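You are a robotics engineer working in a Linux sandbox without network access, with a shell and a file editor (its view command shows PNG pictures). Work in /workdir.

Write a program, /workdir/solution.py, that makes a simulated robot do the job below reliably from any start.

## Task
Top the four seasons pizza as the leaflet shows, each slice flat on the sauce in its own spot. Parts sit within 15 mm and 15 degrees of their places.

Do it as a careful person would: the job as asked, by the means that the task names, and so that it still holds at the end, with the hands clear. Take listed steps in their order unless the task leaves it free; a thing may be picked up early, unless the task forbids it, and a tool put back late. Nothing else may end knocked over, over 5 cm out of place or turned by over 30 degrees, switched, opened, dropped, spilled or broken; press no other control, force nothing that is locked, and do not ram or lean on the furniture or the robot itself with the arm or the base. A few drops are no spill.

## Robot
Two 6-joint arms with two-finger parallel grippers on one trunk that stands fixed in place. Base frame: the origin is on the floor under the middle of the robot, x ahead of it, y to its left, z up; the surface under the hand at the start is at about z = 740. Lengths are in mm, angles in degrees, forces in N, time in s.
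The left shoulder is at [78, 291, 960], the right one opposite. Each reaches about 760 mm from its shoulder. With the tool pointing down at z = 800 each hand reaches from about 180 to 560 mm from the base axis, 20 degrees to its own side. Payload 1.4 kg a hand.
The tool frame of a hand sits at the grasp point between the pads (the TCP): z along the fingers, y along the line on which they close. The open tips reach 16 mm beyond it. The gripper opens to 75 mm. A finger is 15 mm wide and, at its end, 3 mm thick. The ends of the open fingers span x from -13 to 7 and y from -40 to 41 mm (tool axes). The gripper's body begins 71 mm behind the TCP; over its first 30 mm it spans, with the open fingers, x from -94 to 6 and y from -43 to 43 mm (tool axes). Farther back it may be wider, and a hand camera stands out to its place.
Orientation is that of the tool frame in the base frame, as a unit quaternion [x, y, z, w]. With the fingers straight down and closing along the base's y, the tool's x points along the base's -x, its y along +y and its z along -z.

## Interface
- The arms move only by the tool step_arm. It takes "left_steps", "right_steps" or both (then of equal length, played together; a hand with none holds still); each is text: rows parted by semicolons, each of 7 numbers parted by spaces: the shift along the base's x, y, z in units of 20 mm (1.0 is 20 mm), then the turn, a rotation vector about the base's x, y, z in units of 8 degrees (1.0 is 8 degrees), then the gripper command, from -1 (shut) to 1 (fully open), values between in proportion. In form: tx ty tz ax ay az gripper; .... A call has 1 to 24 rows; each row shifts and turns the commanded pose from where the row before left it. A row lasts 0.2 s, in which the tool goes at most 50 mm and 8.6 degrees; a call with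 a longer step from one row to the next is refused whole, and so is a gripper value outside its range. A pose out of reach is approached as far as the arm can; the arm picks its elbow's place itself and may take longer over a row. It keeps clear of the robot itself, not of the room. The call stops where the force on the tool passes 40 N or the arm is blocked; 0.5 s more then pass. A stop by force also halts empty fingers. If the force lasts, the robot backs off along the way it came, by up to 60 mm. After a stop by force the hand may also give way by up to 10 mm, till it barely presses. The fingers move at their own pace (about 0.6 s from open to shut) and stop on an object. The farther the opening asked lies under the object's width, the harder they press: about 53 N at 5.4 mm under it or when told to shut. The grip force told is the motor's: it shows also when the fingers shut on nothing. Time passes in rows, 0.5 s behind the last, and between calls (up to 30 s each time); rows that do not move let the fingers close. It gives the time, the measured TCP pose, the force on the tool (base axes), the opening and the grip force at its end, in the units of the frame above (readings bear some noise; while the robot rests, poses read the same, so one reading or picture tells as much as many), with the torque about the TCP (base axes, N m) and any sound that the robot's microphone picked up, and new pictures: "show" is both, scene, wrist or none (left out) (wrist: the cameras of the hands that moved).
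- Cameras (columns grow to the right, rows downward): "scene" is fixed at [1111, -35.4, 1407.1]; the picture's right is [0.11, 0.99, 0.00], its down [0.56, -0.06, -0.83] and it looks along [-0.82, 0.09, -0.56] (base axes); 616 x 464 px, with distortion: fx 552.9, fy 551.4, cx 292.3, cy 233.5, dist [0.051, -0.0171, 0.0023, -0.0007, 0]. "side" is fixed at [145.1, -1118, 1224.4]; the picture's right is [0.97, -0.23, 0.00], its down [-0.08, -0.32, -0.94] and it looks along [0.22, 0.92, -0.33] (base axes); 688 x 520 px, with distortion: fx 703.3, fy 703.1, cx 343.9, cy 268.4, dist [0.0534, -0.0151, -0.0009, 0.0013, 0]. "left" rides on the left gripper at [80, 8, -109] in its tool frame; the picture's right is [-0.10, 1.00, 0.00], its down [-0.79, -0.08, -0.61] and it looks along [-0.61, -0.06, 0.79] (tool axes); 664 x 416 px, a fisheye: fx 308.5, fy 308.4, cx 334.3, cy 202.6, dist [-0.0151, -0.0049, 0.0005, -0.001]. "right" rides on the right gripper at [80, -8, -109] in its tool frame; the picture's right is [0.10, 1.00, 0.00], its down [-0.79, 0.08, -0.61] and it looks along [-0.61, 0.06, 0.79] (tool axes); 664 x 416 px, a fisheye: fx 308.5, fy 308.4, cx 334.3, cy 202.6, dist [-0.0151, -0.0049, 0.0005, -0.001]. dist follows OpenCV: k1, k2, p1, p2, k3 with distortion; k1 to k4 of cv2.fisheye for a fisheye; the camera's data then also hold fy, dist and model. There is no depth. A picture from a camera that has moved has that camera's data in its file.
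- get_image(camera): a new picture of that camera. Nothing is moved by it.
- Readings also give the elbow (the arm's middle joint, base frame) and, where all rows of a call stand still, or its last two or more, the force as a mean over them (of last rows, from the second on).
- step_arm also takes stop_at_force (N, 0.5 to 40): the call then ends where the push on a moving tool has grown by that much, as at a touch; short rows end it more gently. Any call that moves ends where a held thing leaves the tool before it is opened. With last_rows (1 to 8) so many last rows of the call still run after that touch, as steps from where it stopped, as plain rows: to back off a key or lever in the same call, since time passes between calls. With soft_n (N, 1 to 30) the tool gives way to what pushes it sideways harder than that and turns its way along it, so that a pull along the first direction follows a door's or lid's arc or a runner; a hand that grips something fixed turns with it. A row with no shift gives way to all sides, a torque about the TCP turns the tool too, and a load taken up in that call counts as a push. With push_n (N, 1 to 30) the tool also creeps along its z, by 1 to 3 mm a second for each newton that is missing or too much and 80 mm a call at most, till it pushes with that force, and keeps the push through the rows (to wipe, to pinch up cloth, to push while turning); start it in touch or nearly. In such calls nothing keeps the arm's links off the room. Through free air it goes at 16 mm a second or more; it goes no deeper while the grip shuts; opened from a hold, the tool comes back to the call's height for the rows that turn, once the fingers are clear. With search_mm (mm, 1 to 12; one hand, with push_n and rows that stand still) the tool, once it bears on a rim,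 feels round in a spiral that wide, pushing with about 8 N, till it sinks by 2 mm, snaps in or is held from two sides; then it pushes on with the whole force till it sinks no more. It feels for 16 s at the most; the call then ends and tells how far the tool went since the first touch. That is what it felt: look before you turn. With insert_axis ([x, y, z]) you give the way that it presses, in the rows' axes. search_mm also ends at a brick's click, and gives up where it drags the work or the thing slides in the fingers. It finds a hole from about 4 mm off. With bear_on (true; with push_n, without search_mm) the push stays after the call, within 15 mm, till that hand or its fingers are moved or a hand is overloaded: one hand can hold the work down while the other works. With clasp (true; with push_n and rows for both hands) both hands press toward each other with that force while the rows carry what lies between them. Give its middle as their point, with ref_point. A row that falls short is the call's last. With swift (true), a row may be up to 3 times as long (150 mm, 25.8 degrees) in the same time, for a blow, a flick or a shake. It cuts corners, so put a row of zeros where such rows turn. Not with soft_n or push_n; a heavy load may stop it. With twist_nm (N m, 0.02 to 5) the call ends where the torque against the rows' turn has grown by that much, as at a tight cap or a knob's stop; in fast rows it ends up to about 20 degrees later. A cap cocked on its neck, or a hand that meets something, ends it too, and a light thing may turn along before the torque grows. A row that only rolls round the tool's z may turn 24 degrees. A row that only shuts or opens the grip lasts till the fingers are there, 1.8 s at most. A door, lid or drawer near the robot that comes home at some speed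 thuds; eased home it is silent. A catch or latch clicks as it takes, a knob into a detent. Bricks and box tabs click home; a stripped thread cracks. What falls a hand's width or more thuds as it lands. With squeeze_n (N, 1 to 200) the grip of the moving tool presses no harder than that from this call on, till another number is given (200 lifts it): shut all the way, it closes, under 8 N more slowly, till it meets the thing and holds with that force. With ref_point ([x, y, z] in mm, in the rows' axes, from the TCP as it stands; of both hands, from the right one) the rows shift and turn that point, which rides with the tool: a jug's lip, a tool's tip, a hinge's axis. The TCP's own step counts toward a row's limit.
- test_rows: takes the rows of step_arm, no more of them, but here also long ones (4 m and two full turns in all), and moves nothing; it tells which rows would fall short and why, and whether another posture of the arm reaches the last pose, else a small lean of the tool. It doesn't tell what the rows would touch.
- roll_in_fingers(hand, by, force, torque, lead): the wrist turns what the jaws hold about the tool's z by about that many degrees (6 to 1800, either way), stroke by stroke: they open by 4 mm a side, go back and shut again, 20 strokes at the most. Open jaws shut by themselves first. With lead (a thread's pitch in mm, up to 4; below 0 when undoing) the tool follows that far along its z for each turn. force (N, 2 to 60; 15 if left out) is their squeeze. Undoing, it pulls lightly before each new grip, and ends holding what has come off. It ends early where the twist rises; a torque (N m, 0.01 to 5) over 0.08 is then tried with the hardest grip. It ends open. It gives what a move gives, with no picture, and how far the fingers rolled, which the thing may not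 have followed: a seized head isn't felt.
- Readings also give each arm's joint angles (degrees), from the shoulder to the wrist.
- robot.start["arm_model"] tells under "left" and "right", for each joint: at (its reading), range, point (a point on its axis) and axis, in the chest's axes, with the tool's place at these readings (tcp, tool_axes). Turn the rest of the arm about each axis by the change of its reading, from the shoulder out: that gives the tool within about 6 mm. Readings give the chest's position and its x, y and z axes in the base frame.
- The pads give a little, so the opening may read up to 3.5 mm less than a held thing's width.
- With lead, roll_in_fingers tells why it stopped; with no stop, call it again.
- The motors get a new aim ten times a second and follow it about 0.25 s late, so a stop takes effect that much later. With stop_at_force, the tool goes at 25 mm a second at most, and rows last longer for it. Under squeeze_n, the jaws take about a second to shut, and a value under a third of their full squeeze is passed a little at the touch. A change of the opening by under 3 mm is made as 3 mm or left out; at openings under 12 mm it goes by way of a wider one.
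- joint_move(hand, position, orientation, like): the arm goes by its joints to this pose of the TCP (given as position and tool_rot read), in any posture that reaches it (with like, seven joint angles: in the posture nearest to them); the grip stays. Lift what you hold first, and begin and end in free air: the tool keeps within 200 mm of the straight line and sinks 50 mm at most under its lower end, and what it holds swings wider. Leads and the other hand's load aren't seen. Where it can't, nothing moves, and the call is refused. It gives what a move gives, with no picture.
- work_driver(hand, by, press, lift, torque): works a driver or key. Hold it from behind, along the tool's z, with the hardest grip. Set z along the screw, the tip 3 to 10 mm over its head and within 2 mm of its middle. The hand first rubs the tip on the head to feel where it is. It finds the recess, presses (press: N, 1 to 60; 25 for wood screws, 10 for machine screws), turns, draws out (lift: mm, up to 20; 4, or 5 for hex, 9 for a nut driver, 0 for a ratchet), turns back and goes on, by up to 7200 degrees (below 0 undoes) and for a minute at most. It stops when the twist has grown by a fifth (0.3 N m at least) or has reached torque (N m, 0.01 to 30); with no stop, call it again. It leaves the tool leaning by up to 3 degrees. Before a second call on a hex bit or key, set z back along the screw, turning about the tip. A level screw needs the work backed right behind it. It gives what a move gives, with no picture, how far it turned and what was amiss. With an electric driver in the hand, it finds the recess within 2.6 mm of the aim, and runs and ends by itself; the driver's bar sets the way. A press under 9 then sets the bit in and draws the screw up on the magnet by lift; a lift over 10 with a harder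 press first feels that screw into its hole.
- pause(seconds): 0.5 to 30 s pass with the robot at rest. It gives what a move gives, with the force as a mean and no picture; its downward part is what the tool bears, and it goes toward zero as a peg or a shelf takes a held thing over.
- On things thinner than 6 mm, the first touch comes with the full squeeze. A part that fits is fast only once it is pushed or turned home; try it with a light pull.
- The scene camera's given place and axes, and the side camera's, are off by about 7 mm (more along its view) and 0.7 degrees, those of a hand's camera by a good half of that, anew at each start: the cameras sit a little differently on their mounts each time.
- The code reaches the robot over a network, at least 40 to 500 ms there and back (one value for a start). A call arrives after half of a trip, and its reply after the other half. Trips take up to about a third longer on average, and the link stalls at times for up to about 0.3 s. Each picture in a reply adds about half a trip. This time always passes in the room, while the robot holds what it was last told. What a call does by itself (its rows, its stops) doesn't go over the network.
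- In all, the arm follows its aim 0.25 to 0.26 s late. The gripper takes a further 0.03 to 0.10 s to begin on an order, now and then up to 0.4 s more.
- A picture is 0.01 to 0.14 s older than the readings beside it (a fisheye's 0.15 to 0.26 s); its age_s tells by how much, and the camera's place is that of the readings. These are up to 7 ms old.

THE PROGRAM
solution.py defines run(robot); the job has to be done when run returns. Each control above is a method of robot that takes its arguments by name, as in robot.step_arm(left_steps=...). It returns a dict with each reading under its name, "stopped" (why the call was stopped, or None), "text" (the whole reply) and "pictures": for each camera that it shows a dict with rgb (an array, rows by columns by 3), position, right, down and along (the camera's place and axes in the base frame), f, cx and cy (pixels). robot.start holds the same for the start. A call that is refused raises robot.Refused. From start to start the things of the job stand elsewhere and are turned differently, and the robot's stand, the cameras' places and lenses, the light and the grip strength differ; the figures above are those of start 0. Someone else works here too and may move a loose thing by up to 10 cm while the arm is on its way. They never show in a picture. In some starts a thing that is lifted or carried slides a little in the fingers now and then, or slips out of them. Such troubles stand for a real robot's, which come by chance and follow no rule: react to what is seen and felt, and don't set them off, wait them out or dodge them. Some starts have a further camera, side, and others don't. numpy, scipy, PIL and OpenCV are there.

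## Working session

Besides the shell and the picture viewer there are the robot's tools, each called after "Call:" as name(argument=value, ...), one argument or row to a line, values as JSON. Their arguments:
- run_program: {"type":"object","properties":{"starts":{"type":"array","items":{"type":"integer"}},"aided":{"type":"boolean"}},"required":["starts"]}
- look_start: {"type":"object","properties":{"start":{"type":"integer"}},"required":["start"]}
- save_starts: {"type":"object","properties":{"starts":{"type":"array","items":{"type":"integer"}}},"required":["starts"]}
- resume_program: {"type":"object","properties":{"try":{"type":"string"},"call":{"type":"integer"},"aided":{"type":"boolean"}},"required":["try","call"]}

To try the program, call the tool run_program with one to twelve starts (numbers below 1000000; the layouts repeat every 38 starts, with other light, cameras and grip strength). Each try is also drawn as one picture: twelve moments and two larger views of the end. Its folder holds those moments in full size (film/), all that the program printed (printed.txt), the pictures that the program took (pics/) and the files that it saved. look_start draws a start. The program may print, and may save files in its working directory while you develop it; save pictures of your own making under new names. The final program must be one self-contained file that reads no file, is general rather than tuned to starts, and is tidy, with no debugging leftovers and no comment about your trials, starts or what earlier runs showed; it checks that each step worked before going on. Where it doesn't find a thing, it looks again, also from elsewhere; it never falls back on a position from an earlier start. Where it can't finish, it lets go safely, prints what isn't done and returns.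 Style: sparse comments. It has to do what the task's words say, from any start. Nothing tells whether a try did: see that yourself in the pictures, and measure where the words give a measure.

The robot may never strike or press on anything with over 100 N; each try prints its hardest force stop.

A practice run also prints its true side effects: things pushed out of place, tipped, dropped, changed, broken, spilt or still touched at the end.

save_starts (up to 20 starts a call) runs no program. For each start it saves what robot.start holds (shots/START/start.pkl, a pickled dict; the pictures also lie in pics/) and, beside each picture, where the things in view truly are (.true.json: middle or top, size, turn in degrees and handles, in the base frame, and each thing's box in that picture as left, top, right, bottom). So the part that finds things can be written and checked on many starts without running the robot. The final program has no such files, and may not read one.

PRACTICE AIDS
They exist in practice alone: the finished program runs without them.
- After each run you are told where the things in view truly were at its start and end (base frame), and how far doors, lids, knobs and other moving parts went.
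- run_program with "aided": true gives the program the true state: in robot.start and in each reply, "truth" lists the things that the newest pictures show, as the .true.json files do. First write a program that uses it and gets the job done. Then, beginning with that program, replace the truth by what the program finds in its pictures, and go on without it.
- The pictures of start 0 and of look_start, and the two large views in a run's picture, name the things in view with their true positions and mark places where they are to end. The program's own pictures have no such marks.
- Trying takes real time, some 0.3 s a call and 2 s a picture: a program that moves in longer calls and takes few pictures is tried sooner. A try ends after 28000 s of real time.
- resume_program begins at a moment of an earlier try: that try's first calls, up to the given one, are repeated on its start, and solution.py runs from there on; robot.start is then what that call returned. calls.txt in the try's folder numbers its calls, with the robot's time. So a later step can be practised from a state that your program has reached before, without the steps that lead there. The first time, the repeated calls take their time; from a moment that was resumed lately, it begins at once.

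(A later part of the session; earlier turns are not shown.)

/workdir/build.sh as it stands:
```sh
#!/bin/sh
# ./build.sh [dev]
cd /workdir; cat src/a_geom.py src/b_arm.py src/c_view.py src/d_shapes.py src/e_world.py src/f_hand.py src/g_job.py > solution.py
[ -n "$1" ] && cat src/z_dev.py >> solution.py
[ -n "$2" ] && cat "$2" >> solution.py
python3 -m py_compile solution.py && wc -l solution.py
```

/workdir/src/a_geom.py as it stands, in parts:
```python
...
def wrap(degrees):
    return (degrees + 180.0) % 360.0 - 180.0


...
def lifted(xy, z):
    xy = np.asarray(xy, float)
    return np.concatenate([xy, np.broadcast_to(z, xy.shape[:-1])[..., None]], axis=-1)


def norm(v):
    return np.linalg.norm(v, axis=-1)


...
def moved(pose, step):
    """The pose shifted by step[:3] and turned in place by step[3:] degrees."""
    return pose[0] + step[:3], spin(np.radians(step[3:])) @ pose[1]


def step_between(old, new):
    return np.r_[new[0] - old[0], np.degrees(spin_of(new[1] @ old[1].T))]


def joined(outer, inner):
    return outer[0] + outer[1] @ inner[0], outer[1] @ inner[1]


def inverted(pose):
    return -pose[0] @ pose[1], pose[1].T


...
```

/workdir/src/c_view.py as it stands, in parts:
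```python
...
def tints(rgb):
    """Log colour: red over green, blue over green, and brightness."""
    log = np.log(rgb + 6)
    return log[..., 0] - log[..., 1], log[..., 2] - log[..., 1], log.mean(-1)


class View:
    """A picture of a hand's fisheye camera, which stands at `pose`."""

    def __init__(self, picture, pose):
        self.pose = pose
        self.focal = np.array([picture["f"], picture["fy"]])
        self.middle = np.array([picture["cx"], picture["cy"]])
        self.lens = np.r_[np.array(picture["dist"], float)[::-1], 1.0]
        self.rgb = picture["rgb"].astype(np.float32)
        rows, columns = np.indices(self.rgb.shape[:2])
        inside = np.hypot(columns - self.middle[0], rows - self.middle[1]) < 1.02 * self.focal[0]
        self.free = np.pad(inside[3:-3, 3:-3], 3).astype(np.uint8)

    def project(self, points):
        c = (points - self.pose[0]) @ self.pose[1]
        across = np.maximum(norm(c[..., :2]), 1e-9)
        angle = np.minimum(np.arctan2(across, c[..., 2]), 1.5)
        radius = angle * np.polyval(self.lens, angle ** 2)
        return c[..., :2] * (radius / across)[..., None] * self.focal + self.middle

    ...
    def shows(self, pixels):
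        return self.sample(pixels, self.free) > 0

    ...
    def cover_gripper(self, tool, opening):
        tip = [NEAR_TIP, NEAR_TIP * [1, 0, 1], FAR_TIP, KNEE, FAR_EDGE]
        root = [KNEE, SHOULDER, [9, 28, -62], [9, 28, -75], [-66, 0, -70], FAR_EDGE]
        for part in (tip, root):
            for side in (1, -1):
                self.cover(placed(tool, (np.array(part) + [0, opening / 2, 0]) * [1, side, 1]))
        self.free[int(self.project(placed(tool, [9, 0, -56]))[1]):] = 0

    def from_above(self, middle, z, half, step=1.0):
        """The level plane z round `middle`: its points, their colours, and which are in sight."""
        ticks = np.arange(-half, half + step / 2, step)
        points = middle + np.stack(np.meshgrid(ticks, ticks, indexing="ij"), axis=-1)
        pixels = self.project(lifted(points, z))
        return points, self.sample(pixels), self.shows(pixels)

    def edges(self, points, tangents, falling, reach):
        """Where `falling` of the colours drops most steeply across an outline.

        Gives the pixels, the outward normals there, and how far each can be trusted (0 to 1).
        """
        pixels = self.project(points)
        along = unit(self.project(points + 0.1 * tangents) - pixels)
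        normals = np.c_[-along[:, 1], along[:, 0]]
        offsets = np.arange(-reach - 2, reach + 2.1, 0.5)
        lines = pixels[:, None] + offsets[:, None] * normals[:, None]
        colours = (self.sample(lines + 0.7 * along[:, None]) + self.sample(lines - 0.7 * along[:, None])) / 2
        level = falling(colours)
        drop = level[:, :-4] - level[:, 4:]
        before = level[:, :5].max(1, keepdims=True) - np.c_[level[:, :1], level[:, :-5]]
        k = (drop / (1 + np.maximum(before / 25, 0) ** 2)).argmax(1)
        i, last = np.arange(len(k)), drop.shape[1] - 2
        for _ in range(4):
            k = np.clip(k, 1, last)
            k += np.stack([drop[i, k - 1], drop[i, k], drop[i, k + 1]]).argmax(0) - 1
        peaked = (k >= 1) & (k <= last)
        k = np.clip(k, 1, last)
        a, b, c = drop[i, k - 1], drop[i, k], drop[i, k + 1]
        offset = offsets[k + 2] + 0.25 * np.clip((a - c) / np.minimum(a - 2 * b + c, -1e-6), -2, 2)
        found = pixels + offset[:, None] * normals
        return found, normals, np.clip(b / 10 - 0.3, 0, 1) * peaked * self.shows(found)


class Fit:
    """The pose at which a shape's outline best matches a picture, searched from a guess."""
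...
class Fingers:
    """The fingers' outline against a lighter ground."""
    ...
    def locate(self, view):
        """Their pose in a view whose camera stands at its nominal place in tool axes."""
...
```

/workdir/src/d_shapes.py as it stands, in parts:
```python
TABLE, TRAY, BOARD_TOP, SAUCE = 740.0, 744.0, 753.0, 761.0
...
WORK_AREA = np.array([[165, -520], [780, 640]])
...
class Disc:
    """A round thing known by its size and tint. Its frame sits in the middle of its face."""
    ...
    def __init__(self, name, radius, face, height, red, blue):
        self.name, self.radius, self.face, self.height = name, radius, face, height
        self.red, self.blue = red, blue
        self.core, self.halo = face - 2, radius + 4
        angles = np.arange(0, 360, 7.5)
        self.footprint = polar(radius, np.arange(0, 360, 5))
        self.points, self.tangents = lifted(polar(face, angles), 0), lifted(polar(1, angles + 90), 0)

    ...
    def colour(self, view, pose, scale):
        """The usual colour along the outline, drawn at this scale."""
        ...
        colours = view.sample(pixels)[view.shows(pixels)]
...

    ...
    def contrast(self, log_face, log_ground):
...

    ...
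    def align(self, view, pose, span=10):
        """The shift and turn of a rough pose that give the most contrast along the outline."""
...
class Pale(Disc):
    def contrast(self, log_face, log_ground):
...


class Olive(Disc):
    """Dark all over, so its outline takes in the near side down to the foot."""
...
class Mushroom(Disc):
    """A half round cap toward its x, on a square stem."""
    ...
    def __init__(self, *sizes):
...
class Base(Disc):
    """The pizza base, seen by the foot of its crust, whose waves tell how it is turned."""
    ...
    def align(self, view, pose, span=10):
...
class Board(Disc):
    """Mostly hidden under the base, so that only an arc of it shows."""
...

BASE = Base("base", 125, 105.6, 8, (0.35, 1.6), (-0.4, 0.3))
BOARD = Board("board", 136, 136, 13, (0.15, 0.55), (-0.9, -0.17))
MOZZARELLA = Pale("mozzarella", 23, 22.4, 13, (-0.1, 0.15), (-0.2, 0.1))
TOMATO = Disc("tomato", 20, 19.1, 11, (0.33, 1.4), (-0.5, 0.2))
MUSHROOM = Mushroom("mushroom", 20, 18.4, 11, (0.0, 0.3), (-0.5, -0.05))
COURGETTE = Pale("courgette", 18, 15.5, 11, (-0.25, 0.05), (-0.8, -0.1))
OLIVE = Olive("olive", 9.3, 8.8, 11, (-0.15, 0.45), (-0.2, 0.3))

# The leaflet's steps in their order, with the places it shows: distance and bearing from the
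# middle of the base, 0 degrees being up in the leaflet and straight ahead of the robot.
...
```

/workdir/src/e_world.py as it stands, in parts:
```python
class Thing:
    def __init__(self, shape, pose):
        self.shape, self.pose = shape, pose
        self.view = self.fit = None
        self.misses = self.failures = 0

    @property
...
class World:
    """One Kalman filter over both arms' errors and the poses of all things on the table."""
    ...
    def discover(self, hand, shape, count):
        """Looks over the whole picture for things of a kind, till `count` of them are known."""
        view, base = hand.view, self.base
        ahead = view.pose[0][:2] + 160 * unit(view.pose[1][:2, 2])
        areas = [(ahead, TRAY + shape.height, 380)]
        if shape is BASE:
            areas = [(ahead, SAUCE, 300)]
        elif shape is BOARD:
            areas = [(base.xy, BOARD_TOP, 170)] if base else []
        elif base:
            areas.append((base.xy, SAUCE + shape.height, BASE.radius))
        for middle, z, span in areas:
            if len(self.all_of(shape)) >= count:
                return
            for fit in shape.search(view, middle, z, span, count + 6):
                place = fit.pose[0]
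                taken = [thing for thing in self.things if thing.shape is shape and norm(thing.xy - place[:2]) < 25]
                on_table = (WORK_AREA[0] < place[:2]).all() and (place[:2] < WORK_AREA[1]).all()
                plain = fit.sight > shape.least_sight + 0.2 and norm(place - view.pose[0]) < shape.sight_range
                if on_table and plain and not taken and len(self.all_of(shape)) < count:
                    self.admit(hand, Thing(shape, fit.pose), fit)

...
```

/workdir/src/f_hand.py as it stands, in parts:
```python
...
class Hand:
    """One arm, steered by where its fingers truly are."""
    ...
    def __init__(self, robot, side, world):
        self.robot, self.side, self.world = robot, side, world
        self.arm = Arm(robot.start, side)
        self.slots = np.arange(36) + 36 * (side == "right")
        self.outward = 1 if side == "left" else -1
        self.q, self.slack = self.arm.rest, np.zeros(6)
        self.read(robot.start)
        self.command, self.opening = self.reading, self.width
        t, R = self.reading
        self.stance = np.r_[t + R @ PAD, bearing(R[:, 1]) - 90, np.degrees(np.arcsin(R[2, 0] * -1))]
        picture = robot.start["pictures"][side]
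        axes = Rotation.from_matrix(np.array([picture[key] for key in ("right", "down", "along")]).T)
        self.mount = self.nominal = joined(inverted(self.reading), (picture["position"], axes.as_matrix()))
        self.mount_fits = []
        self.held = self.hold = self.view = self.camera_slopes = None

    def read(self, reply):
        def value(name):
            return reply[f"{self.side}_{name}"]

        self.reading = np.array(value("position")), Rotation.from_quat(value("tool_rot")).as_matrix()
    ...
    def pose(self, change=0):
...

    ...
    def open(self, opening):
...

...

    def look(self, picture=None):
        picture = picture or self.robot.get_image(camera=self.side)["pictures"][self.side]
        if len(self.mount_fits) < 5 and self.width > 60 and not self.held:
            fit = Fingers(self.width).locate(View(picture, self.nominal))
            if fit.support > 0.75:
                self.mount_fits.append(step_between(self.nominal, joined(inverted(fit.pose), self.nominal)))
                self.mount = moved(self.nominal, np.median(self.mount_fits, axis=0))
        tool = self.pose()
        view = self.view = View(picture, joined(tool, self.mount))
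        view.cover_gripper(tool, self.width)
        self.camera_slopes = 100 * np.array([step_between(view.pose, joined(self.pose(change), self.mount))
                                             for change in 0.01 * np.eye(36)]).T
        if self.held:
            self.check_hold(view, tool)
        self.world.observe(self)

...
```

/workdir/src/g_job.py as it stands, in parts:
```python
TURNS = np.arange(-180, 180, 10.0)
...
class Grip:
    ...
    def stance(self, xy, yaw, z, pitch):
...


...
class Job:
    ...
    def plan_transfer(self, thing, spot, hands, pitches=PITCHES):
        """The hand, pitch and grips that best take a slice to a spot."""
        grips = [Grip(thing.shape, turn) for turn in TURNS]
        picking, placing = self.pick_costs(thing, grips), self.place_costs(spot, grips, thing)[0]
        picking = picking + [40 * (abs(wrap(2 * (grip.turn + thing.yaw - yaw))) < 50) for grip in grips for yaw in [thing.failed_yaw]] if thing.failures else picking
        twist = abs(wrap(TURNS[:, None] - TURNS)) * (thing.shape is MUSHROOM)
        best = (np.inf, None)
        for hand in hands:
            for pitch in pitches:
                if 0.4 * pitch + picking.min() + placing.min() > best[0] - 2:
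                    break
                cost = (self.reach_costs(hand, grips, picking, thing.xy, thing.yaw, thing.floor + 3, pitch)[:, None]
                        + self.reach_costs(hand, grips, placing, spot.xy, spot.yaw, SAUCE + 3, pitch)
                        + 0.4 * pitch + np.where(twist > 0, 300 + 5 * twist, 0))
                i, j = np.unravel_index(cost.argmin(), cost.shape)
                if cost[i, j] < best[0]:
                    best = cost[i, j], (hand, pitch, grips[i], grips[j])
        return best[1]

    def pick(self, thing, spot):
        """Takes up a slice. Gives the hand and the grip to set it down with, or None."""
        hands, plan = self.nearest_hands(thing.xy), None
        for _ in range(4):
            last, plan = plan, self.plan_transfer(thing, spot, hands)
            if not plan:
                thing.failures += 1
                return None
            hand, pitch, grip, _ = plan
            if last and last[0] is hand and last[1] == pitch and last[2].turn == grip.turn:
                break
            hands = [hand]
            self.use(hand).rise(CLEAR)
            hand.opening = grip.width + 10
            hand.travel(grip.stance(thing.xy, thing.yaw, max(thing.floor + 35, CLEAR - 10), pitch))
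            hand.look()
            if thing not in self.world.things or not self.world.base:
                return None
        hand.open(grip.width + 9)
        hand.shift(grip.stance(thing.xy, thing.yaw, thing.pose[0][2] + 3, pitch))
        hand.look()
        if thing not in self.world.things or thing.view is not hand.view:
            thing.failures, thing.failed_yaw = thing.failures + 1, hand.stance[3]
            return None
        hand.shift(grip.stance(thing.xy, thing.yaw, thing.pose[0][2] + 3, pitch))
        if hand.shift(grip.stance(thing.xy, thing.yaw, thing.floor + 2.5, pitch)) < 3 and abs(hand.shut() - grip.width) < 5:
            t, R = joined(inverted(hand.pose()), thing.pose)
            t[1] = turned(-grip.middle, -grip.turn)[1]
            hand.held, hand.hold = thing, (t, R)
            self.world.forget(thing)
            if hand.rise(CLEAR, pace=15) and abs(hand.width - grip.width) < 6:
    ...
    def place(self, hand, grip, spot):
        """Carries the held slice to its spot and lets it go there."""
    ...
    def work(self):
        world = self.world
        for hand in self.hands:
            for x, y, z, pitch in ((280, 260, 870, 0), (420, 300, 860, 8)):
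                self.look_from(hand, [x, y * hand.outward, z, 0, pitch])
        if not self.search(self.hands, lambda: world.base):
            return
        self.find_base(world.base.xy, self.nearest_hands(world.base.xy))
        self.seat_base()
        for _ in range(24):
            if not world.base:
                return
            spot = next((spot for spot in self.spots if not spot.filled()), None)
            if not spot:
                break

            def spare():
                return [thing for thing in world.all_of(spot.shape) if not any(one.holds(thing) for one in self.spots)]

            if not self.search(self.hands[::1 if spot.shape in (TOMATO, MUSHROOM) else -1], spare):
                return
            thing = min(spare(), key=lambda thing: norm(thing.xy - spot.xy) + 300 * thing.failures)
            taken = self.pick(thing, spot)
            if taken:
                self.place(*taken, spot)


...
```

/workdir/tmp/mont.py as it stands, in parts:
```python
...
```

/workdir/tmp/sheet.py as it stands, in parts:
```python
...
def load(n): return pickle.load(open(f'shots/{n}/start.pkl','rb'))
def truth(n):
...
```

View /workdir/tmp/a.png

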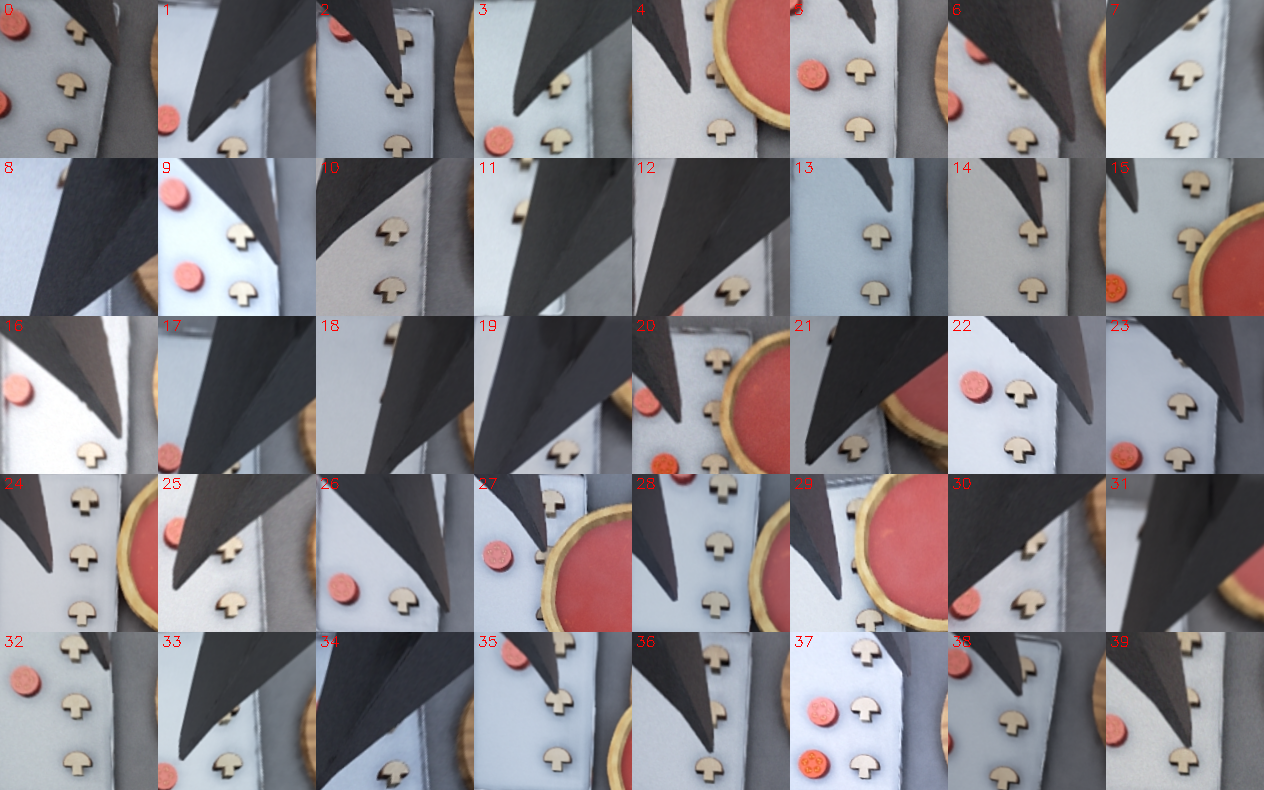

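```bash
cd /workdir; cat > tmp/t10.py <<'E'
import sys,pickle,time; sys.path.insert(0,'tmp')
from sheet import load,truth
exec(open('tmp/rp.py').read().split("if __name__")[0])
class Rb: pass
K={'mozz':MOZZARELLA,'toma':TOMATO,'mush':MUSHROOM,'cour':COURGETTE,'oliv':OLIVE,'pizz':BASE,'roun':BOARD}
S={k:[] for k in K}; C=[]
for n in range(40):
  for side in('left','right'):
    r=Rb(); r.start=load(n); w=World(); h=Hand(r,side,w); T=truth(n); pic=r.start['pictures'][side]
    f=Fingers(h.width).locate(View(pic,h.nominal)); mount=joined(inverted(f.pose),h.nominal)
    v=View(pic,joined(h.pose(),mount)); v.cover_gripper(h.pose(),h.width)
    p,col,s=v.from_above(np.array([420,40.]),740,300,6); t=np.stack(tints(col),-1)[s]
    g=np.zeros(2)
    for rad in(.3,.2,.1,.06,.04): g=np.median(t[norm(t[:,:2]-g)<rad,:2],0)
    gl=np.median(t[norm(t[:,:2]-g)<.04,2])
    body=np.stack(tints(v.rgb[310:380,260:400].mean((0,1))))
    C.append([n,*g,np.exp(gl)-6,*body[:2],np.exp(body[2])-6])
    for t in T:
        k=t['name'][:4]
        if k not in K or k=='roun': continue
        s=K[k]; X=lifted(t['centre'][:2],{'pizz':761}.get(k,t['foot_top_z'][1]))
        if v.shows(v.project(X+s.points)).mean()<.8 or norm(X-v.pose[0])>480: continue
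        best=None
        for d in [(0,0),(9,0),(-9,0),(0,9),(0,-9),(9,9),(9,-9),(-9,9),(-9,-9)]:
            f=Fit(v,s,s.align(v,(X+[*d,0],np.eye(3))),(8,8,8,5,5,15))
            if best is None or f.support>best.support: best=f
            if f.support>.95: break
        if best.support>.8 and best.sight>.7:
            c=s.colour(v,best.pose,s.within); gr=s.colour(v,best.pose,s.beyond); S[k].append([n,*tints(c)[:2],*(np.array(tints(c)[:2])-g),c.max(),s.contrast(np.log(c+6),np.log(gr+6))])
C=np.array(C); print('table',C.mean(0),C.std(0),C.min(0),C.max(0),sep='\n'); print('body-table',(C[:,4:6]-C[:,1:3]).mean(0),(C[:,4:6]-C[:,1:3]).std(0))
for k,a in S.items():
    a=np.array(a)
    if len(a): print(k,len(a),'\n',np.percentile(a[:,1:],[0,5,50,95,100],axis=0))
E
python3 tmp/t10.py
```

```text
table
[ 19.5   -0.03   0.07 113.79   0.03   0.04  67.64]
[11.54  0.03  0.04 19.12  0.06  0.05 13.61]
[ 0.   -0.1   0.01 68.21 -0.1  -0.08 40.76]
[ 39.     0.05   0.15 166.68   0.17   0.15 111.79]
body-table [ 0.06 -0.03] [0.06 0.03]
mozz 2 
 [[ -0.01   0.     0.03  -0.07 138.95   0.48]
 [ -0.01   0.     0.03  -0.07 142.36   0.49]
 [ -0.     0.02   0.03  -0.07 172.97   0.53]
 [  0.01   0.03   0.03  -0.07 203.58   0.57]
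 [  0.01   0.03   0.03  -0.07 206.98   0.57]]
toma 48 
 [[  0.25  -0.39   0.25  -0.42 170.13   0.2 ]
 [  0.37  -0.34   0.4   -0.4  182.59   0.45]
 [  0.53  -0.08   0.58  -0.14 215.65   0.8 ]
 [  0.84   0.01   0.87  -0.1  251.64   0.97]
 [  0.87   0.04   0.89  -0.08 253.72   1.16]]
mush 47 
 [[  0.01  -0.19   0.05  -0.22 169.49   0.22]
 [  0.02  -0.17   0.06  -0.2  171.02   0.28]
 [  0.05  -0.1    0.09  -0.17 201.08   0.39]
 [  0.1   -0.03   0.11  -0.13 244.87   0.52]
 [  0.11  -0.01   0.13  -0.1  252.86   0.55]]
cour 31 
 [[ -0.19  -0.31  -0.14  -0.38 134.06  -0.09]
 [ -0.18  -0.27  -0.14  -0.36 150.46  -0.03]
 [ -0.07  -0.17  -0.03  -0.26 199.58   0.48]
 [ -0.04   0.16  -0.01   0.08 243.75   0.59]
 [  0.01   0.17  -0.01   0.1  247.46   0.61]]
oliv 54 
 [[ -0.21   0.09  -0.12   0.06  40.12   0.38]
 [ -0.18   0.11  -0.11   0.08  49.51   0.4 ]
 [ -0.08   0.18  -0.06   0.11  75.94   0.52]
 [ -0.01   0.26   0.01   0.14 103.38   0.69]
 [  0.01   0.29   0.01   0.17 128.94   0.74]]
pizz 28 
 [[  0.61  -0.17   0.69  -0.2   96.3    0.72]
 [  0.62  -0.16   0.69  -0.18 119.97   0.79]
 [  0.73  -0.04   0.79  -0.12 140.23   0.97]
 [  0.86   0.03   0.89  -0.09 182.04   1.22]
 [  0.88   0.04   0.91  -0.08 193.7    1.23]]
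```

```bash
cd /workdir; python3 - <<'E'
s=open('src/c_view.py').read()
s=s.replace("""    def __init__(self, picture, pose):
        self.pose = pose
""","""    def __init__(self, picture, pose, gains=1.0):
        self.pose = pose
""")
s=s.replace("""self.rgb = picture["rgb"].astype(np.float32)""","""self.rgb = (picture["rgb"] * gains).astype(np.float32)""")
s=s.replace("""    def edges(self, points, tangents, falling, reach):""","""    def white_balance(self, middle, z):
        \"\"\"Gains that make the commonest grey of a level plane neutral.\"\"\"
        _, colours, seen = self.from_above(middle, z, 300, 6)
        tint, grey = np.stack(tints(colours[seen])[:2], axis=-1), np.zeros(2)
        for radius in (0.3, 0.2, 0.1, 0.06, 0.04):
            alike = tint[norm(tint - grey) < radius]
            grey = np.median(alike, axis=0) if len(alike) else grey
        return np.exp([-grey[0], 0, -grey[1]])

    def edges(self, points, tangents, falling, reach):""")
open('src/c_view.py','w').write(s)
s=open('src/f_hand.py').read()
s=s.replace("""        self.held = self.hold = self.view = self.camera_slopes = None
""","""        self.held = self.hold = self.view = self.camera_slopes = None
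        self.find_mount(picture)
        view = View(picture, joined(self.pose(), self.mount))
        view.cover_gripper(self.pose(), self.width)
        self.gains = view.white_balance(WORK_AREA.mean(0), TABLE)
""")
s=s.replace("""    def look(self, picture=None):
        picture = picture or self.robot.get_image(camera=self.side)["pictures"][self.side]
        if len(self.mount_fits) < 5 and self.width > 60 and not self.held:
            fit = Fingers(self.width).locate(View(picture, self.nominal))
            if fit.support > 0.75:
                self.mount_fits.append(step_between(self.nominal, joined(inverted(fit.pose), self.nominal)))
                self.mount = moved(self.nominal, np.median(self.mount_fits, axis=0))
        tool = self.pose()
        view = self.view = View(picture, joined(tool, self.mount))
""","""    def find_mount(self, picture):
        \"\"\"Tells from the fingers in its picture how the camera sits on the hand.\"\"\"
        fit = Fingers(self.width).locate(View(picture, self.nominal))
        if fit.support > 0.75:
            self.mount_fits.append(step_between(self.nominal, joined(inverted(fit.pose), self.nominal)))
            self.mount = moved(self.nominal, np.median(self.mount_fits, axis=0))

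    def look(self, picture=None):
        picture = picture or self.robot.get_image(camera=self.side)["pictures"][self.side]
        if len(self.mount_fits) < 5 and self.width > 60 and not self.held:
            self.find_mount(picture)
        tool = self.pose()
        view = self.view = View(picture, joined(tool, self.mount), self.gains)
""")
open('src/f_hand.py','w').write(s)
s=open('src/d_shapes.py').read()
a=s.index('BASE = Base('); b=s.index('# The leaflet')
s=s[:a]+'''BASE = Base("base", 125, 105.6, 8, (0.4, 1.6), (-0.45, 0.15))
BOARD = Board("board", 136, 136, 13, (0.15, 0.58), (-0.9, -0.2))
MOZZARELLA = Pale("mozzarella", 23, 22.4, 13, (-0.07, 0.15), (-0.18, 0.02))
TOMATO = Disc("tomato", 20, 19.1, 11, (0.22, 1.4), (-0.55, 0.1))
MUSHROOM = Mushroom("mushroom", 20, 18.4, 11, (-0.02, 0.26), (-0.36, -0.04))
COURGETTE = Pale("courgette", 18, 15.5, 11, (-0.22, 0.09), (-0.7, -0.11))
OLIVE = Olive("olive", 9.3, 8.8, 11, (-0.2, 0.45), (-0.25, 0.28))

'''+s[b:]
open('src/d_shapes.py','w').write(s)
s=open('src/e_world.py').read()
s=s.replace("""        self.misses = self.failures = 0
""","""        self.misses, self.failed_yaws = 0, []
""")
s=s.replace("""                taken = [thing for thing in self.things if thing.shape is shape and norm(thing.xy - place[:2]) < 25]
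""","""                taken = [thing for thing in self.things if thing.shape is shape and norm(thing.xy - place[:2]) < 2 * shape.face]
""")
s=s.replace("""                if on_table and plain and not taken""","""                plain &= fit.support > shape.least_support + 0.15
                if on_table and plain and not taken""")
open('src/e_world.py','w').write(s)
s=open('src/g_job.py').read()
s=s.replace("""        picking = picking + [40 * (abs(wrap(2 * (grip.turn + thing.yaw - yaw))) < 50) for grip in grips for yaw in [thing.failed_yaw]] if thing.failures else picking
""","""        for yaw in thing.failed_yaws:
            picking += 40 * (abs(wrap(2 * (TURNS + thing.yaw - yaw))) < 50)
""")
s=s.replace("thing.failures, thing.failed_yaw = thing.failures + 1, hand.stance[3]","thing.failed_yaws.append(hand.stance[3])")
s=s.replace("thing.failures += 1","thing.failed_yaws.append(0)").replace("300 * thing.failures","300 * len(thing.failed_yaws)")
open('src/g_job.py','w').write(s)
E
python3 tmp/t6.py $(seq 0 39) 2>&1 | tail -60;python3 tmp/rp.py 010_start0; ./build.sh dev
```

```text
0 3.1s bas6/-3 tom19 tom18 mus15 mus15 boa8 cou8 cou10 oli6 oli6
1 2.2s tom8 tom7 oli8
2 2.9s bas4/65 mus5 mus4 boa? cou17
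3 2.8s tom3 mus2 oli!![208.3 200.4 755. ] bas5/0 cou7 cou8 cou7 oli6 oli6 boa?
4 2.7s bas7/0 tom11 tom13
5 3.0s bas10/-2 tom4 mus2 mus1 boa8 cou20 oli18 oli18 oli18 oli18
6 2.6s bas4/-1
7 2.7s bas5/0 cou4 oli3 boa?
8 2.1s tom4
9 3.0s bas4/1 tom7 boa? moz3 cou2 cou3 oli3 oli2 oli2 oli4
10 2.7s tom3 mus1 bas3/2 oli7 oli8
11 2.2s tom17
12 2.1s tom12
13 2.9s bas10/-2 tom6 mus1 mus2 boa? cou11 oli15 oli16
14 3.0s bas7/-1 tom1 tom2 mus3 mus4 boa5 cou6 oli5 oli5 oli5
15 3.0s bas5/-2 tom10 tom6 mus8 mus5 boa? cou16 oli15 oli14
16 3.1s bas18/-1 tom6 boa15 oli25
17 2.2s tom7
18 2.2s tom10 cou3
19 2.4s tom8 cou23
20 2.9s bas5/-3 tom10 mus6
21 2.8s tom10 bas11/1 cou3 oli1 oli1 boa7
22 3.0s bas4/65 moz9 cou11 cou11 oli8 oli8 oli7 boa?
23 2.9s bas2/-2 tom15 tom15 mus12 mus12 boa? cou6 oli6
24 3.1s bas7/-1 tom5 tom5 mus4 mus2 boa? cou17 oli16 oli13
25 2.5s tom9 mus7
26 3.2s bas12/-0 boa11 oli!![ 352.2 -241.8  755. ]
27 3.0s bas6/-0 tom8 boa6 cou6 oli6 oli6 oli5
28 2.9s bas12/-2 tom8 mus10 mus6 oli20
29 2.8s bas10/2 tom17 mus11 cou18 oli15 oli16 oli15 boa9
30 2.1s tom5 cou16 oli17
31 2.2s tom16 tom17 cou11
32 3.2s bas4/3 boa5 cou11 cou13 oli8 oli9 oli9 oli11
33 2.7s tom6 tom4 mus8 bas4/2 cou2 cou2 oli1 oli2 boa4
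34 2.2s tom5 tom6 cou15
35 3.0s bas5/1 tom6 mus5 mus5 boa? cou2 cou2 oli2 oli2
36 2.1s tom12 mus5 cou20 oli22
37 2.8s bas1/-0 tom1 tom1 tom2 boa1 cou3 cou4 oli3 oli3 oli3
38 3.2s bas6/-3 tom16 tom17 mus14 mus13 boa? cou8 cou10 oli6 oli7 oli6
39 2.3s tom12 mus7
4 look () -> None L bas(-1,-3,0,-2) tom(15,-2,-1) tom(13,1,2) mus(10,-8,-0,-3) mus(10,-5,0,-3) mus(10,-2,0,-3) +0
6 look () -> None L bas(7,-3,0,-1) tom(10,-2,-1) mus(9,-4,-0,-1) mus(9,-3,0,-1) tom(11,-3,-2) boa +0
8 look () -> None L mus(9,-4,-0,-1) tom(10,-3,-0) boa +0
12 look () -> None R bas(7,-6,0,-1) cou(1,-4,0) cou(1,-6,-0) cou(1,-8,-0) oli(2,-4,0) oli(3,-6,0) oli(3,-4,0) oli(3,-6,-0) +0
14 look () -> None R bas(6,-5,-0,-1) boa cou(4,-5,-0) cou(3,-6,0) oli(4,-5,0) oli(5,-4,0) oli(4,-5,0) +0
16 look () -> None R boa cou(4,-6,-0) moz(5,-5,0) +0 3.900709867477417
1395 solution.py
```

Call:
run_program(
  starts=[0],
  aided=true,
)

```text
start 0: the program ran to its end; ended at 490 s after 364 calls; force stops 0; side effects: none; picture: runs/011_start0/film.png
truly, at the start (base frame, mm): pizza base middle [367.0, 39.0, 761.0], turned -46.0 degrees; mozzarella slice middle [512.0, -208.0, 750.0], turned -84.0 degrees; tomato slice middle [356.0, 400.0, 749.0], turned 167.0 degrees; tomato slice middle [471.0, 380.0, 749.0], turned 60.0 degrees; tomato slice middle [225.0, 417.0, 745.0], turned -84.0 degrees; mushroom slice middle [308.0, 306.0, 749.0], turned -96.0 degrees; mushroom slice middle [387.0, 297.0, 749.0], turned -96.0 degrees; mushroom slice middle [467.0, 288.0, 749.0], turned -96.0 degrees; courgette slice middle [342.0, -307.0, 749.0], turned -84.0 degrees; courgette slice middle [422.0, -298.0, 749.0], turned -84.0 degrees; courgette slice middle [501.0, -289.0, 749.0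], turned -84.0 degrees; olive ring middle [294.0, -231.0, 749.0], turned -84.0 degrees; olive ring middle [343.0, -226.0, 749.0], turned -84.0 degrees; olive ring middle [393.0, -220.0, 749.0], turned -84.0 degrees; olive ring middle [443.0, -215.0, 749.0], turned -84.0 degrees; round pizza board middle [433.0, 51.0, 746.0], turned -102.0 degrees
truly, at the end (base frame, mm): pizza base middle [430.0, 50.0, 761.0], turned -88.0 degrees; mozzarella slice middle [427.0, 53.0, 766.0], turned -52.0 degrees; tomato slice middle [467.0, 83.0, 773.0], turned 102.0 degrees; tomato slice middle [443.0, 94.0, 765.0], turned 7.0 degrees; tomato slice middle [225.0, 417.0, 745.0], turned -84.0 degrees; mushroom slice middle [308.0, 306.0, 749.0], turned -96.0 degrees; mushroom slice middle [387.0, 297.0, 749.0], turned -96.0 degrees; mushroom slice middle [467.0, 288.0, 749.0], turned -96.0 degrees; courgette slice middle [342.0, -307.0, 749.0], turned -84.0 degrees; courgette slice middle [422.0, -298.0, 749.0], turned -84.0 degrees; courgette slice middle [501.0, -289.0, 749.0], turned -84.0 degrees; olive ring middle [294.0, -231.0, 749.0], turned -84.0 degrees; olive ring middle [343.0, -226.0, 749.0], turned -84.0 degrees; olive ring middle [393.0, -220.0, 749.0], turned -84.0 degrees; olive ring middle [443.0, -215.0, 749.0], turned -84.0 degrees; bread tray middle [330.0, -585.0, 755.0], turned -90.0 degrees
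Not done: tomato, tomato, mushroom, mushroom, mushroom, courgette, courgette, courgette, olive, olive, olive, olive
FAIL 4 5z-5t26 38 37z-5t26 270z-17/-8 312z-17/-8 275z-17/-8 314z-17 273z-17 316z-17 303z-17 345z-17 328z-17 302z-17 yaw -88 calls 365 pics 101 real 1429
```

```bash
cd /workdir; cut -c1-260 runs/011_start0/trace.txt | head -150
```

```text
3 look () -> None L bas(-2,-4,0,-2) tom(14,-1,-2) tom(12,1,2) mus(9,-8,-0,-3) mus(10,-5,0,-2) mus(9,-2,0,-3) +1
5 look () -> None L bas(7,-3,0,-0) tom(10,-3,-1) mus(9,-4,-0,-1) mus(9,-4,0,-1) tom(11,-3,-2) boa +1
9 look () -> None R bas(7,-6,0,-1) cou(3,-4,0) cou(3,-5,-0) cou(4,-7,-0) oli(5,-5,-0) oli(4,-6,-0) oli(5,-5,-0) oli(5,-6,-0) +1
11 look () -> None R bas(7,-6,-0,-1) boa cou(5,-5,-0) cou(5,-6,0) oli(5,-6,0) oli(6,-5,-0) oli(5,-6,0) +1
12 forget_base () -> None  +0
13 look () -> None R boa(8,-6,0) bas(9,-7,0,-1) +1
12 find_base ([373.8,32.9] (R L)) -> True  +2
14 seat () -> [440.7,44.6]  +0
17 look () -> None L mus(11,-7,-0,-1) mus(11,-6,0,-1) mus(10,-6,0,-1) tom(11,-6,0) boa(9,-7,-0) oli(6,-6,0) bas(9,-6,0,-1) +1
18 shift ([375.9,147.6,774.8,360.0,14.0] 1.5) -> 0.6  +2
20 shift ([375.9,147.6,762.3,360.0,14.0] 1.2) -> 1.1  +1
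21 shut () -> 17.0  +2
   STOP 23 stopped in row 21 (left hand): the held thing left the tool; the commanded pose is now the
14 stroke (L [[375.7,147.5,762.4,360.0,14.0],[424.8,152.8,762.4,345.8,14.0],[473.8,146.1,762.4,331.7,14.0],[519.8,127.9,762.4,317.5,14.0]]) -> [442.2,43.3]  +12
26 forget_base () -> None  +0
27 look () -> None L mus(11,-6,0,-1) boa(8,-6,-0) oli(6,-5,0) oli(6,-5,0) oli(6,-6,0) bas(8,-6,0,-0) +1
26 find_base ([442.2,43.3] (L R)) -> True  +2
28 seat () -> [442.3,44.8]  +0
29 look () -> None L tom(12,-5,0) mus(11,-6,0,-1) mus(11,-6,0,-1) tom(11,-5,0) boa(8,-6,-0) bas(8,-7,0,-1) +1
30 shift ([410.4,155.7,775.2,370.0,14.0] 1.5) -> 0.6  +4
34 shift ([410.4,155.7,762.7,370.0,14.0] 1.2) -> 1.0  +2
36 shut () -> 16.6  +2
28 stroke (L [[410.3,155.9,762.7,370.0,14.0],[421.5,158.2,762.7,366.7,14.0],[432.7,159.8,762.7,363.3,14.0],[444.0,160.8,762.7,360.0,14.0]]) -> [444.1,45.6]  +13
41 forget_base () -> None  +0
42 look () -> None L mus(11,-6,0,-1) boa(8,-6,-0) oli(6,-5,0) oli(6,-6,0) oli(7,-5,0) oli(6,-6,0) bas(9,-6,0,-0) +1
41 find_base ([444.1,45.6] (L R)) -> True  +2
43 seat () -> [442.4,44.7]  +0
14 seat_base () -> True  +29
46 look () -> None R cou(5,-5,0) cou(5,-6,-0) cou(5,-7,0) oli(6,-5,0) oli(6,-6,0) oli(7,-5,0) oli(6,-6,0) bas(9,-6,0,-0) +1
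48 look () -> None R boa cou(5,-5,-0) cou(5,-7,0) oli(6,-6,0) oli(7,-4,0) oli(6,-6,0) bas(8,-7,0,-0) +1
50 look () -> None R boa cou(6,-7,0) moz(7,-6,0) +1
51 plan_transfer (mozz[519, -214, 757] spot[0, 0] (R L)) -> (R 14 g10 g40)  +0
52 look () -> None R cou(6,-7,-0) bas(8,-7,0,0) moz(6,-6,0) +1
53 plan_transfer (mozz[518, -214, 757] spot[0, 0] (R)) -> (R 14 g10 g40)  +0
53 shift ([518.4,-214.1,760.5,9.4,14.0]) -> 1.8  +9
62 look () -> None R boa cou(6,-7,0) oli(6,-6,0) bas(9,-7,-0,-0) moz(6,-6,0) +1
63 shift ([518.4,-214.3,760.5,8.6,14.0]) -> 0.8  +2
65 shift ([518.4,-214.3,747.0,8.6,14.0]) -> 0.5  +3
68 shut () -> 43.7  +2
51 pick (mozz[519, -214, 757] spot[0, 0]) -> (R g40)  +20
72 shift ([437.3,43.2,779.6,41.9,14.0]) -> 1.4  +9
81 look () -> None R mus(11,-6,0,-1) mus(10,-6,0,-1) bas(8,-7,0,-0) Hmoz(8,-8,1) +1
82 shift ([437.1,46.3,780.7,41.7,14.0]) -> 0.5  +5
87 shift ([437.1,46.3,764.7,41.7,14.0] 1.2) -> 1.2  +2
92 look () -> None R mus(13,-9,0,-1) mus(12,-8,0,-2) bas(9,-10,0,-1) moz(10,-10,1) +1
71 place (R g40 spot[0, 0]) -> True  +22
93 plan_transfer (toma[484, 371, 755] spot[34, 34] (L R)) -> (L 14 g10 g0)  +0
96 look () -> None L mus(12,-10,0,-1) tom(13,-9,1) boa +1
97 plan_transfer (toma[484, 371, 756] spot[34, 34] (L)) -> (L 14 g50 g0)  +0
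99 look () -> None L tom(13,-8,1) mus(12,-9,0,-1) tom(13,-9,1) +1
100 plan_transfer (toma[484, 371, 756] spot[34, 34] (L)) -> (L 14 g10 g0)  +0
102 look () -> None L mus(12,-10,0,-1) tom(13,-9,1) boa +1
103 plan_transfer (toma[484, 371, 756] spot[34, 34] (L)) -> (L 14 g50 g0)  +0
105 look () -> None L tom(13,-8,1) mus(12,-10,1,-1) tom(12,-9,1) +1
106 shift ([483.5,370.7,759.0,50.4,14.0]) -> 0.8  +6
112 look () -> None L tom(13,-9,1) mus(12,-10,1,-1) tom(13,-9,1) +1
113 shift ([483.7,370.7,758.9,49.7,14.0]) -> 0.3  +0
113 shift ([483.7,370.7,747.4,49.7,14.0]) -> 0.3  +2
115 shut () -> 35.5  +2
93 pick (toma[484, 371, 755] spot[34, 34]) -> (L g0)  +25
119 shift ([471.8,73.6,780.1,1.4,14.0]) -> 0.6  +5
124 look () -> None L mus(12,-10,1,-1) bas(9,-9,0,-1) moz(10,-10,1) Htom(30,-8,-16) +1
125 shift ([452.6,72.4,800.0,1.5,14.0]) -> 1.3  +9
134 look () -> None L mus(12,-10,1,-1) cou(6,-10,0) oli(6,-9,0) bas(9,-9,0,-1) moz(10,-10,1) Htom(31,-6,-16) +1
135 shift ([452.3,72.6,800.5,1.5,14.0]) -> 0.5  +4
139 shift ([452.3,72.6,784.5,1.5,14.0] 1.2) -> 0.4  +2
144 look () -> None L mus(12,-10,1,-1) cou(6,-10,0) oli(6,-9,-0) bas(10,-9,0,-1) moz(10,-9,1) +1
118 place (L g0 spot[34, 34]) -> True  +27
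145 plan_transfer (toma[369, 392, 756] spot[34, 34] (L R)) -> (L 14 g70 g0)  +0
146 look () -> None L tom(13,-8,1) tom(13,-8,2) mus(12,-9,1,-1) mus(13,-9,1,-1) +1
147 plan_transfer (toma[369, 392, 756] spot[34, 34] (L)) -> (L 14 g50 g0)  +0
149 look () -> None L tom(13,-9,1) tom(13,-8,2) mus(12,-9,1,-1) mus(13,-9,1,-1) +1
150 plan_transfer (toma[369, 391, 756] spot[34, 34] (L)) -> (L 14 g70 g0)  +0
152 look () -> None L tom(13,-9,1) tom(13,-8,2) mus(12,-9,1,-1) mus(13,-9,1,-1) +1
153 plan_transfer (toma[369, 391, 756] spot[34, 34] (L)) -> (L 14 g60 g0)  +0
155 look () -> None L tom(13,-9,1) tom(13,-8,2) mus(12,-9,1,-1) mus(13,-9,1,-1) +1
160 shift ([369.1,391.4,759.2,57.7,14.0]) -> 0.5  +8
168 look () -> None L tom(13,-9,1) tom(13,-8,2) mus(12,-9,1,-1) mus(13,-9,1,-1) +1
169 shift ([369.2,391.5,759.2,57.8,14.0]) -> 0.6  +0
169 shift ([369.2,391.5,747.7,57.8,14.0]) -> 0.7  +2
171 shut () -> 36.6  +2
145 pick (toma[369, 392, 756] spot[34, 34]) -> (L g0)  +29
175 shift ([472.5,73.8,780.2,1.5,14.0]) -> 0.4  +6
181 look () -> None L mus(12,-9,1,-1) bas(9,-9,0,-0) moz(10,-10,1) Htom(12,-10,-2) +1
182 shift ([470.2,74.1,782.1,1.5,14.0]) -> 0.8  +4
186 shift ([470.2,74.1,766.1,1.5,14.0] 1.2) -> 7.5  +2
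191 look () -> None L mus(12,-9,1,-1) bas(10,-9,0,-0) moz(10,-10,1) tom-miss +1
174 place (L g0 spot[34, 34]) -> True  +18
192 plan_transfer (toma[238, 409, 753] spot[37, 75] (L R)) -> (L 14 g60 g-90)  +0
193 look () -> None L tom(13,-8,2) mus(12,-9,1,-1) mus(13,-9,1,-1) mus(12,-8,1,-2) tom-miss +1
194 plan_transfer (toma[238, 409, 753] spot[37, 75] (L)) -> (L 14 g-60 g-90)  +0
196 look () -> None L tom(13,-8,1) mus(12,-8,1,-2) tom-miss +1
197 plan_transfer (toma[238, 409, 752] spot[37, 75] (L)) -> (L 14 g60 g-90)  +0
199 look () -> None L tom(13,-8,1) mus(12,-9,1,-1) mus(13,-9,1,-1) mus(12,-8,1,-1) tom-miss +1
200 plan_transfer (toma[238, 409, 752] spot[37, 75] (L)) -> (L 14 g60 g-90)  +0
201 shift ([238.4,409.3,755.3,60.8,14.0]) -> 5.8  +2
203 look () -> None L tom(13,-8,1) mus(12,-9,1,-1) mus(13,-9,1,-1) mus(12,-8,1,-1) tom-miss +1
204 shift ([238.4,409.3,755.4,60.9,14.0]) -> 5.6  +0
204 shift ([238.4,409.3,743.9,60.9,14.0]) -> 16.2  +1
206 look () -> None L tom(13,-8,1) mus(12,-9,1,-1) mus(13,-9,1,-1) mus(12,-8,1,-1) tom-miss +1
192 pick (toma[238, 409, 753] spot[37, 75]) -> None  +15
207 plan_transfer (toma[238, 409, 752] spot[37, 75] (L R)) -> (L 14 g90 g-90)  +0
208 look () -> None L tom(13,-8,2) tom-miss +1
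209 plan_transfer (toma[238, 409, 753] spot[37, 75] (L)) -> (L 14 g90 g-90)  +0
210 shift ([238.3,409.2,755.5,90.8,14.0]) -> 21.8  +1
211 look () -> None L tom(13,-8,2) tom-miss +1
212 shift ([238.3,409.1,755.5,91.1,14.0]) -> 21.9  +0
212 shift ([238.3,409.1,744.0,91.1,14.0]) -> 21.3  +1
214 look () -> None L tom(13,-8,2) tom-miss +1
207 pick (toma[238, 409, 752] spot[37, 75]) -> None  +8
215 plan_transfer (toma[238, 409, 753] spot[37, 75] (L R)) -> (L 14 g120 g-90)  +0
216 look () -> None L tom(13,-8,2) tom-miss +1
217 plan_transfer (toma[238, 409, 753] spot[37, 75] (L)) -> (L 14 g120 g-90)  +0
217 shift ([238.3,409.0,755.6,121.1,14.0]) -> 22.0  +1
218 look () -> None L tom(13,-8,2) tom-miss +1
219 shift ([238.3,409.0,755.6,121.1,14.0]) -> 22.2  +0
219 shift ([238.3,409.0,744.1,121.1,14.0]) -> 22.1  +1
221 look () -> None L tom(13,-8,2) tom-miss +1
215 pick (toma[238, 409, 753] spot[37, 75]) -> None  +7
222 plan_transfer (toma[238, 409, 753] spot[37, 75] (L R)) -> (L 14 g60 g-90)  +0
223 look () -> None L tom(13,-8,2) mus(12,-9,1,-1) mus(13,-9,1,-1) mus(12,-8,1,-1) tom-miss +1
224 plan_transfer (toma[238, 409, 753] spot[37, 75] (L)) -> (L 14 g60 g-90)  +0
224 shift ([238.3,409.0,755.6,61.0,14.0]) -> 21.6  +1
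225 look () -> None L tom(13,-8,2) mus(12,-9,1,-1) mus(13,-9,1,-1) mus(12,-8,1,-1) tom-miss +1
226 shift ([238.3,408.9,755.7,61.1,14.0]) -> 21.6  +0
226 shift ([238.3,408.9,744.2,61.1,14.0]) -> 22.0  +1
228 look () -> None L tom(13,-8,2) mus(12,-9,1,-1) mus(13,-9,1,-1) mus(12,-8,1,-1) tom-miss +1
222 pick (toma[238, 409, 753] spot[37, 75]) -> None  +7
229 plan_transfer (toma[238, 409, 753] spot[37, 75] (L R)) -> (L 14 g90 g-90)  +0
230 look () -> None L tom(13,-8,2) tom-miss +1
231 plan_transfer (toma[238, 409, 753] spot[37, 75] (L)) -> (L 14 g90 g-90)  +0
231 shift ([238.2,408.9,755.7,91.3,14.0]) -> 21.5  +1
232 look () -> None L tom(13,-8,2) tom-miss +1
233 shift ([238.2,408.8,755.7,91.4,14.0]) -> 21.5  +0
233 shift ([238.2,408.8,744.2,91.4,14.0]) -> 21.4  +1
235 look () -> None L tom(13,-8,2) tom-miss +1
229 pick (toma[238, 409, 753] spot[37, 75]) -> None  +7
236 plan_transfer (toma[238, 409, 753] spot[37, 75] (L R)) -> (L 14 g120 g-90)  +0
237 look () -> None L tom(13,-8,2) tom-miss +1
238 plan_transfer (toma[238, 409, 753] spot[37, 75] (L)) -> (L 14 g-60 g-90)  +0
241 look () -> None L tom(13,-8,2) mus(12,-8,1,-1) tom-miss +1
242 plan_transfer (toma[238, 409, 753] spot[37, 75] (L)) -> (L 14 g120 g-90)  +0
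245 look () -> None L tom(13,-8,2) tom-miss +1
246 plan_transfer (toma[238, 409, 753] spot[37, 75] (L)) -> (L 14 g120 g-90)  +0
246 shift ([238.2,408.9,755.6,121.8,14.0]) -> 21.2  +1
247 look () -> None L tom(13,-8,2) tom-miss +1
248 shift ([238.2,409.0,755.6,121.9,14.0]) -> 21.0  +0
248 shift ([238.2,409.0,744.1,121.9,14.0]) -> 20.9  +1
250 look () -> None L tom(13,-8,2) tom-miss +1
236 pick (toma[238, 409, 753] spot[37, 75]) -> None  +15
```

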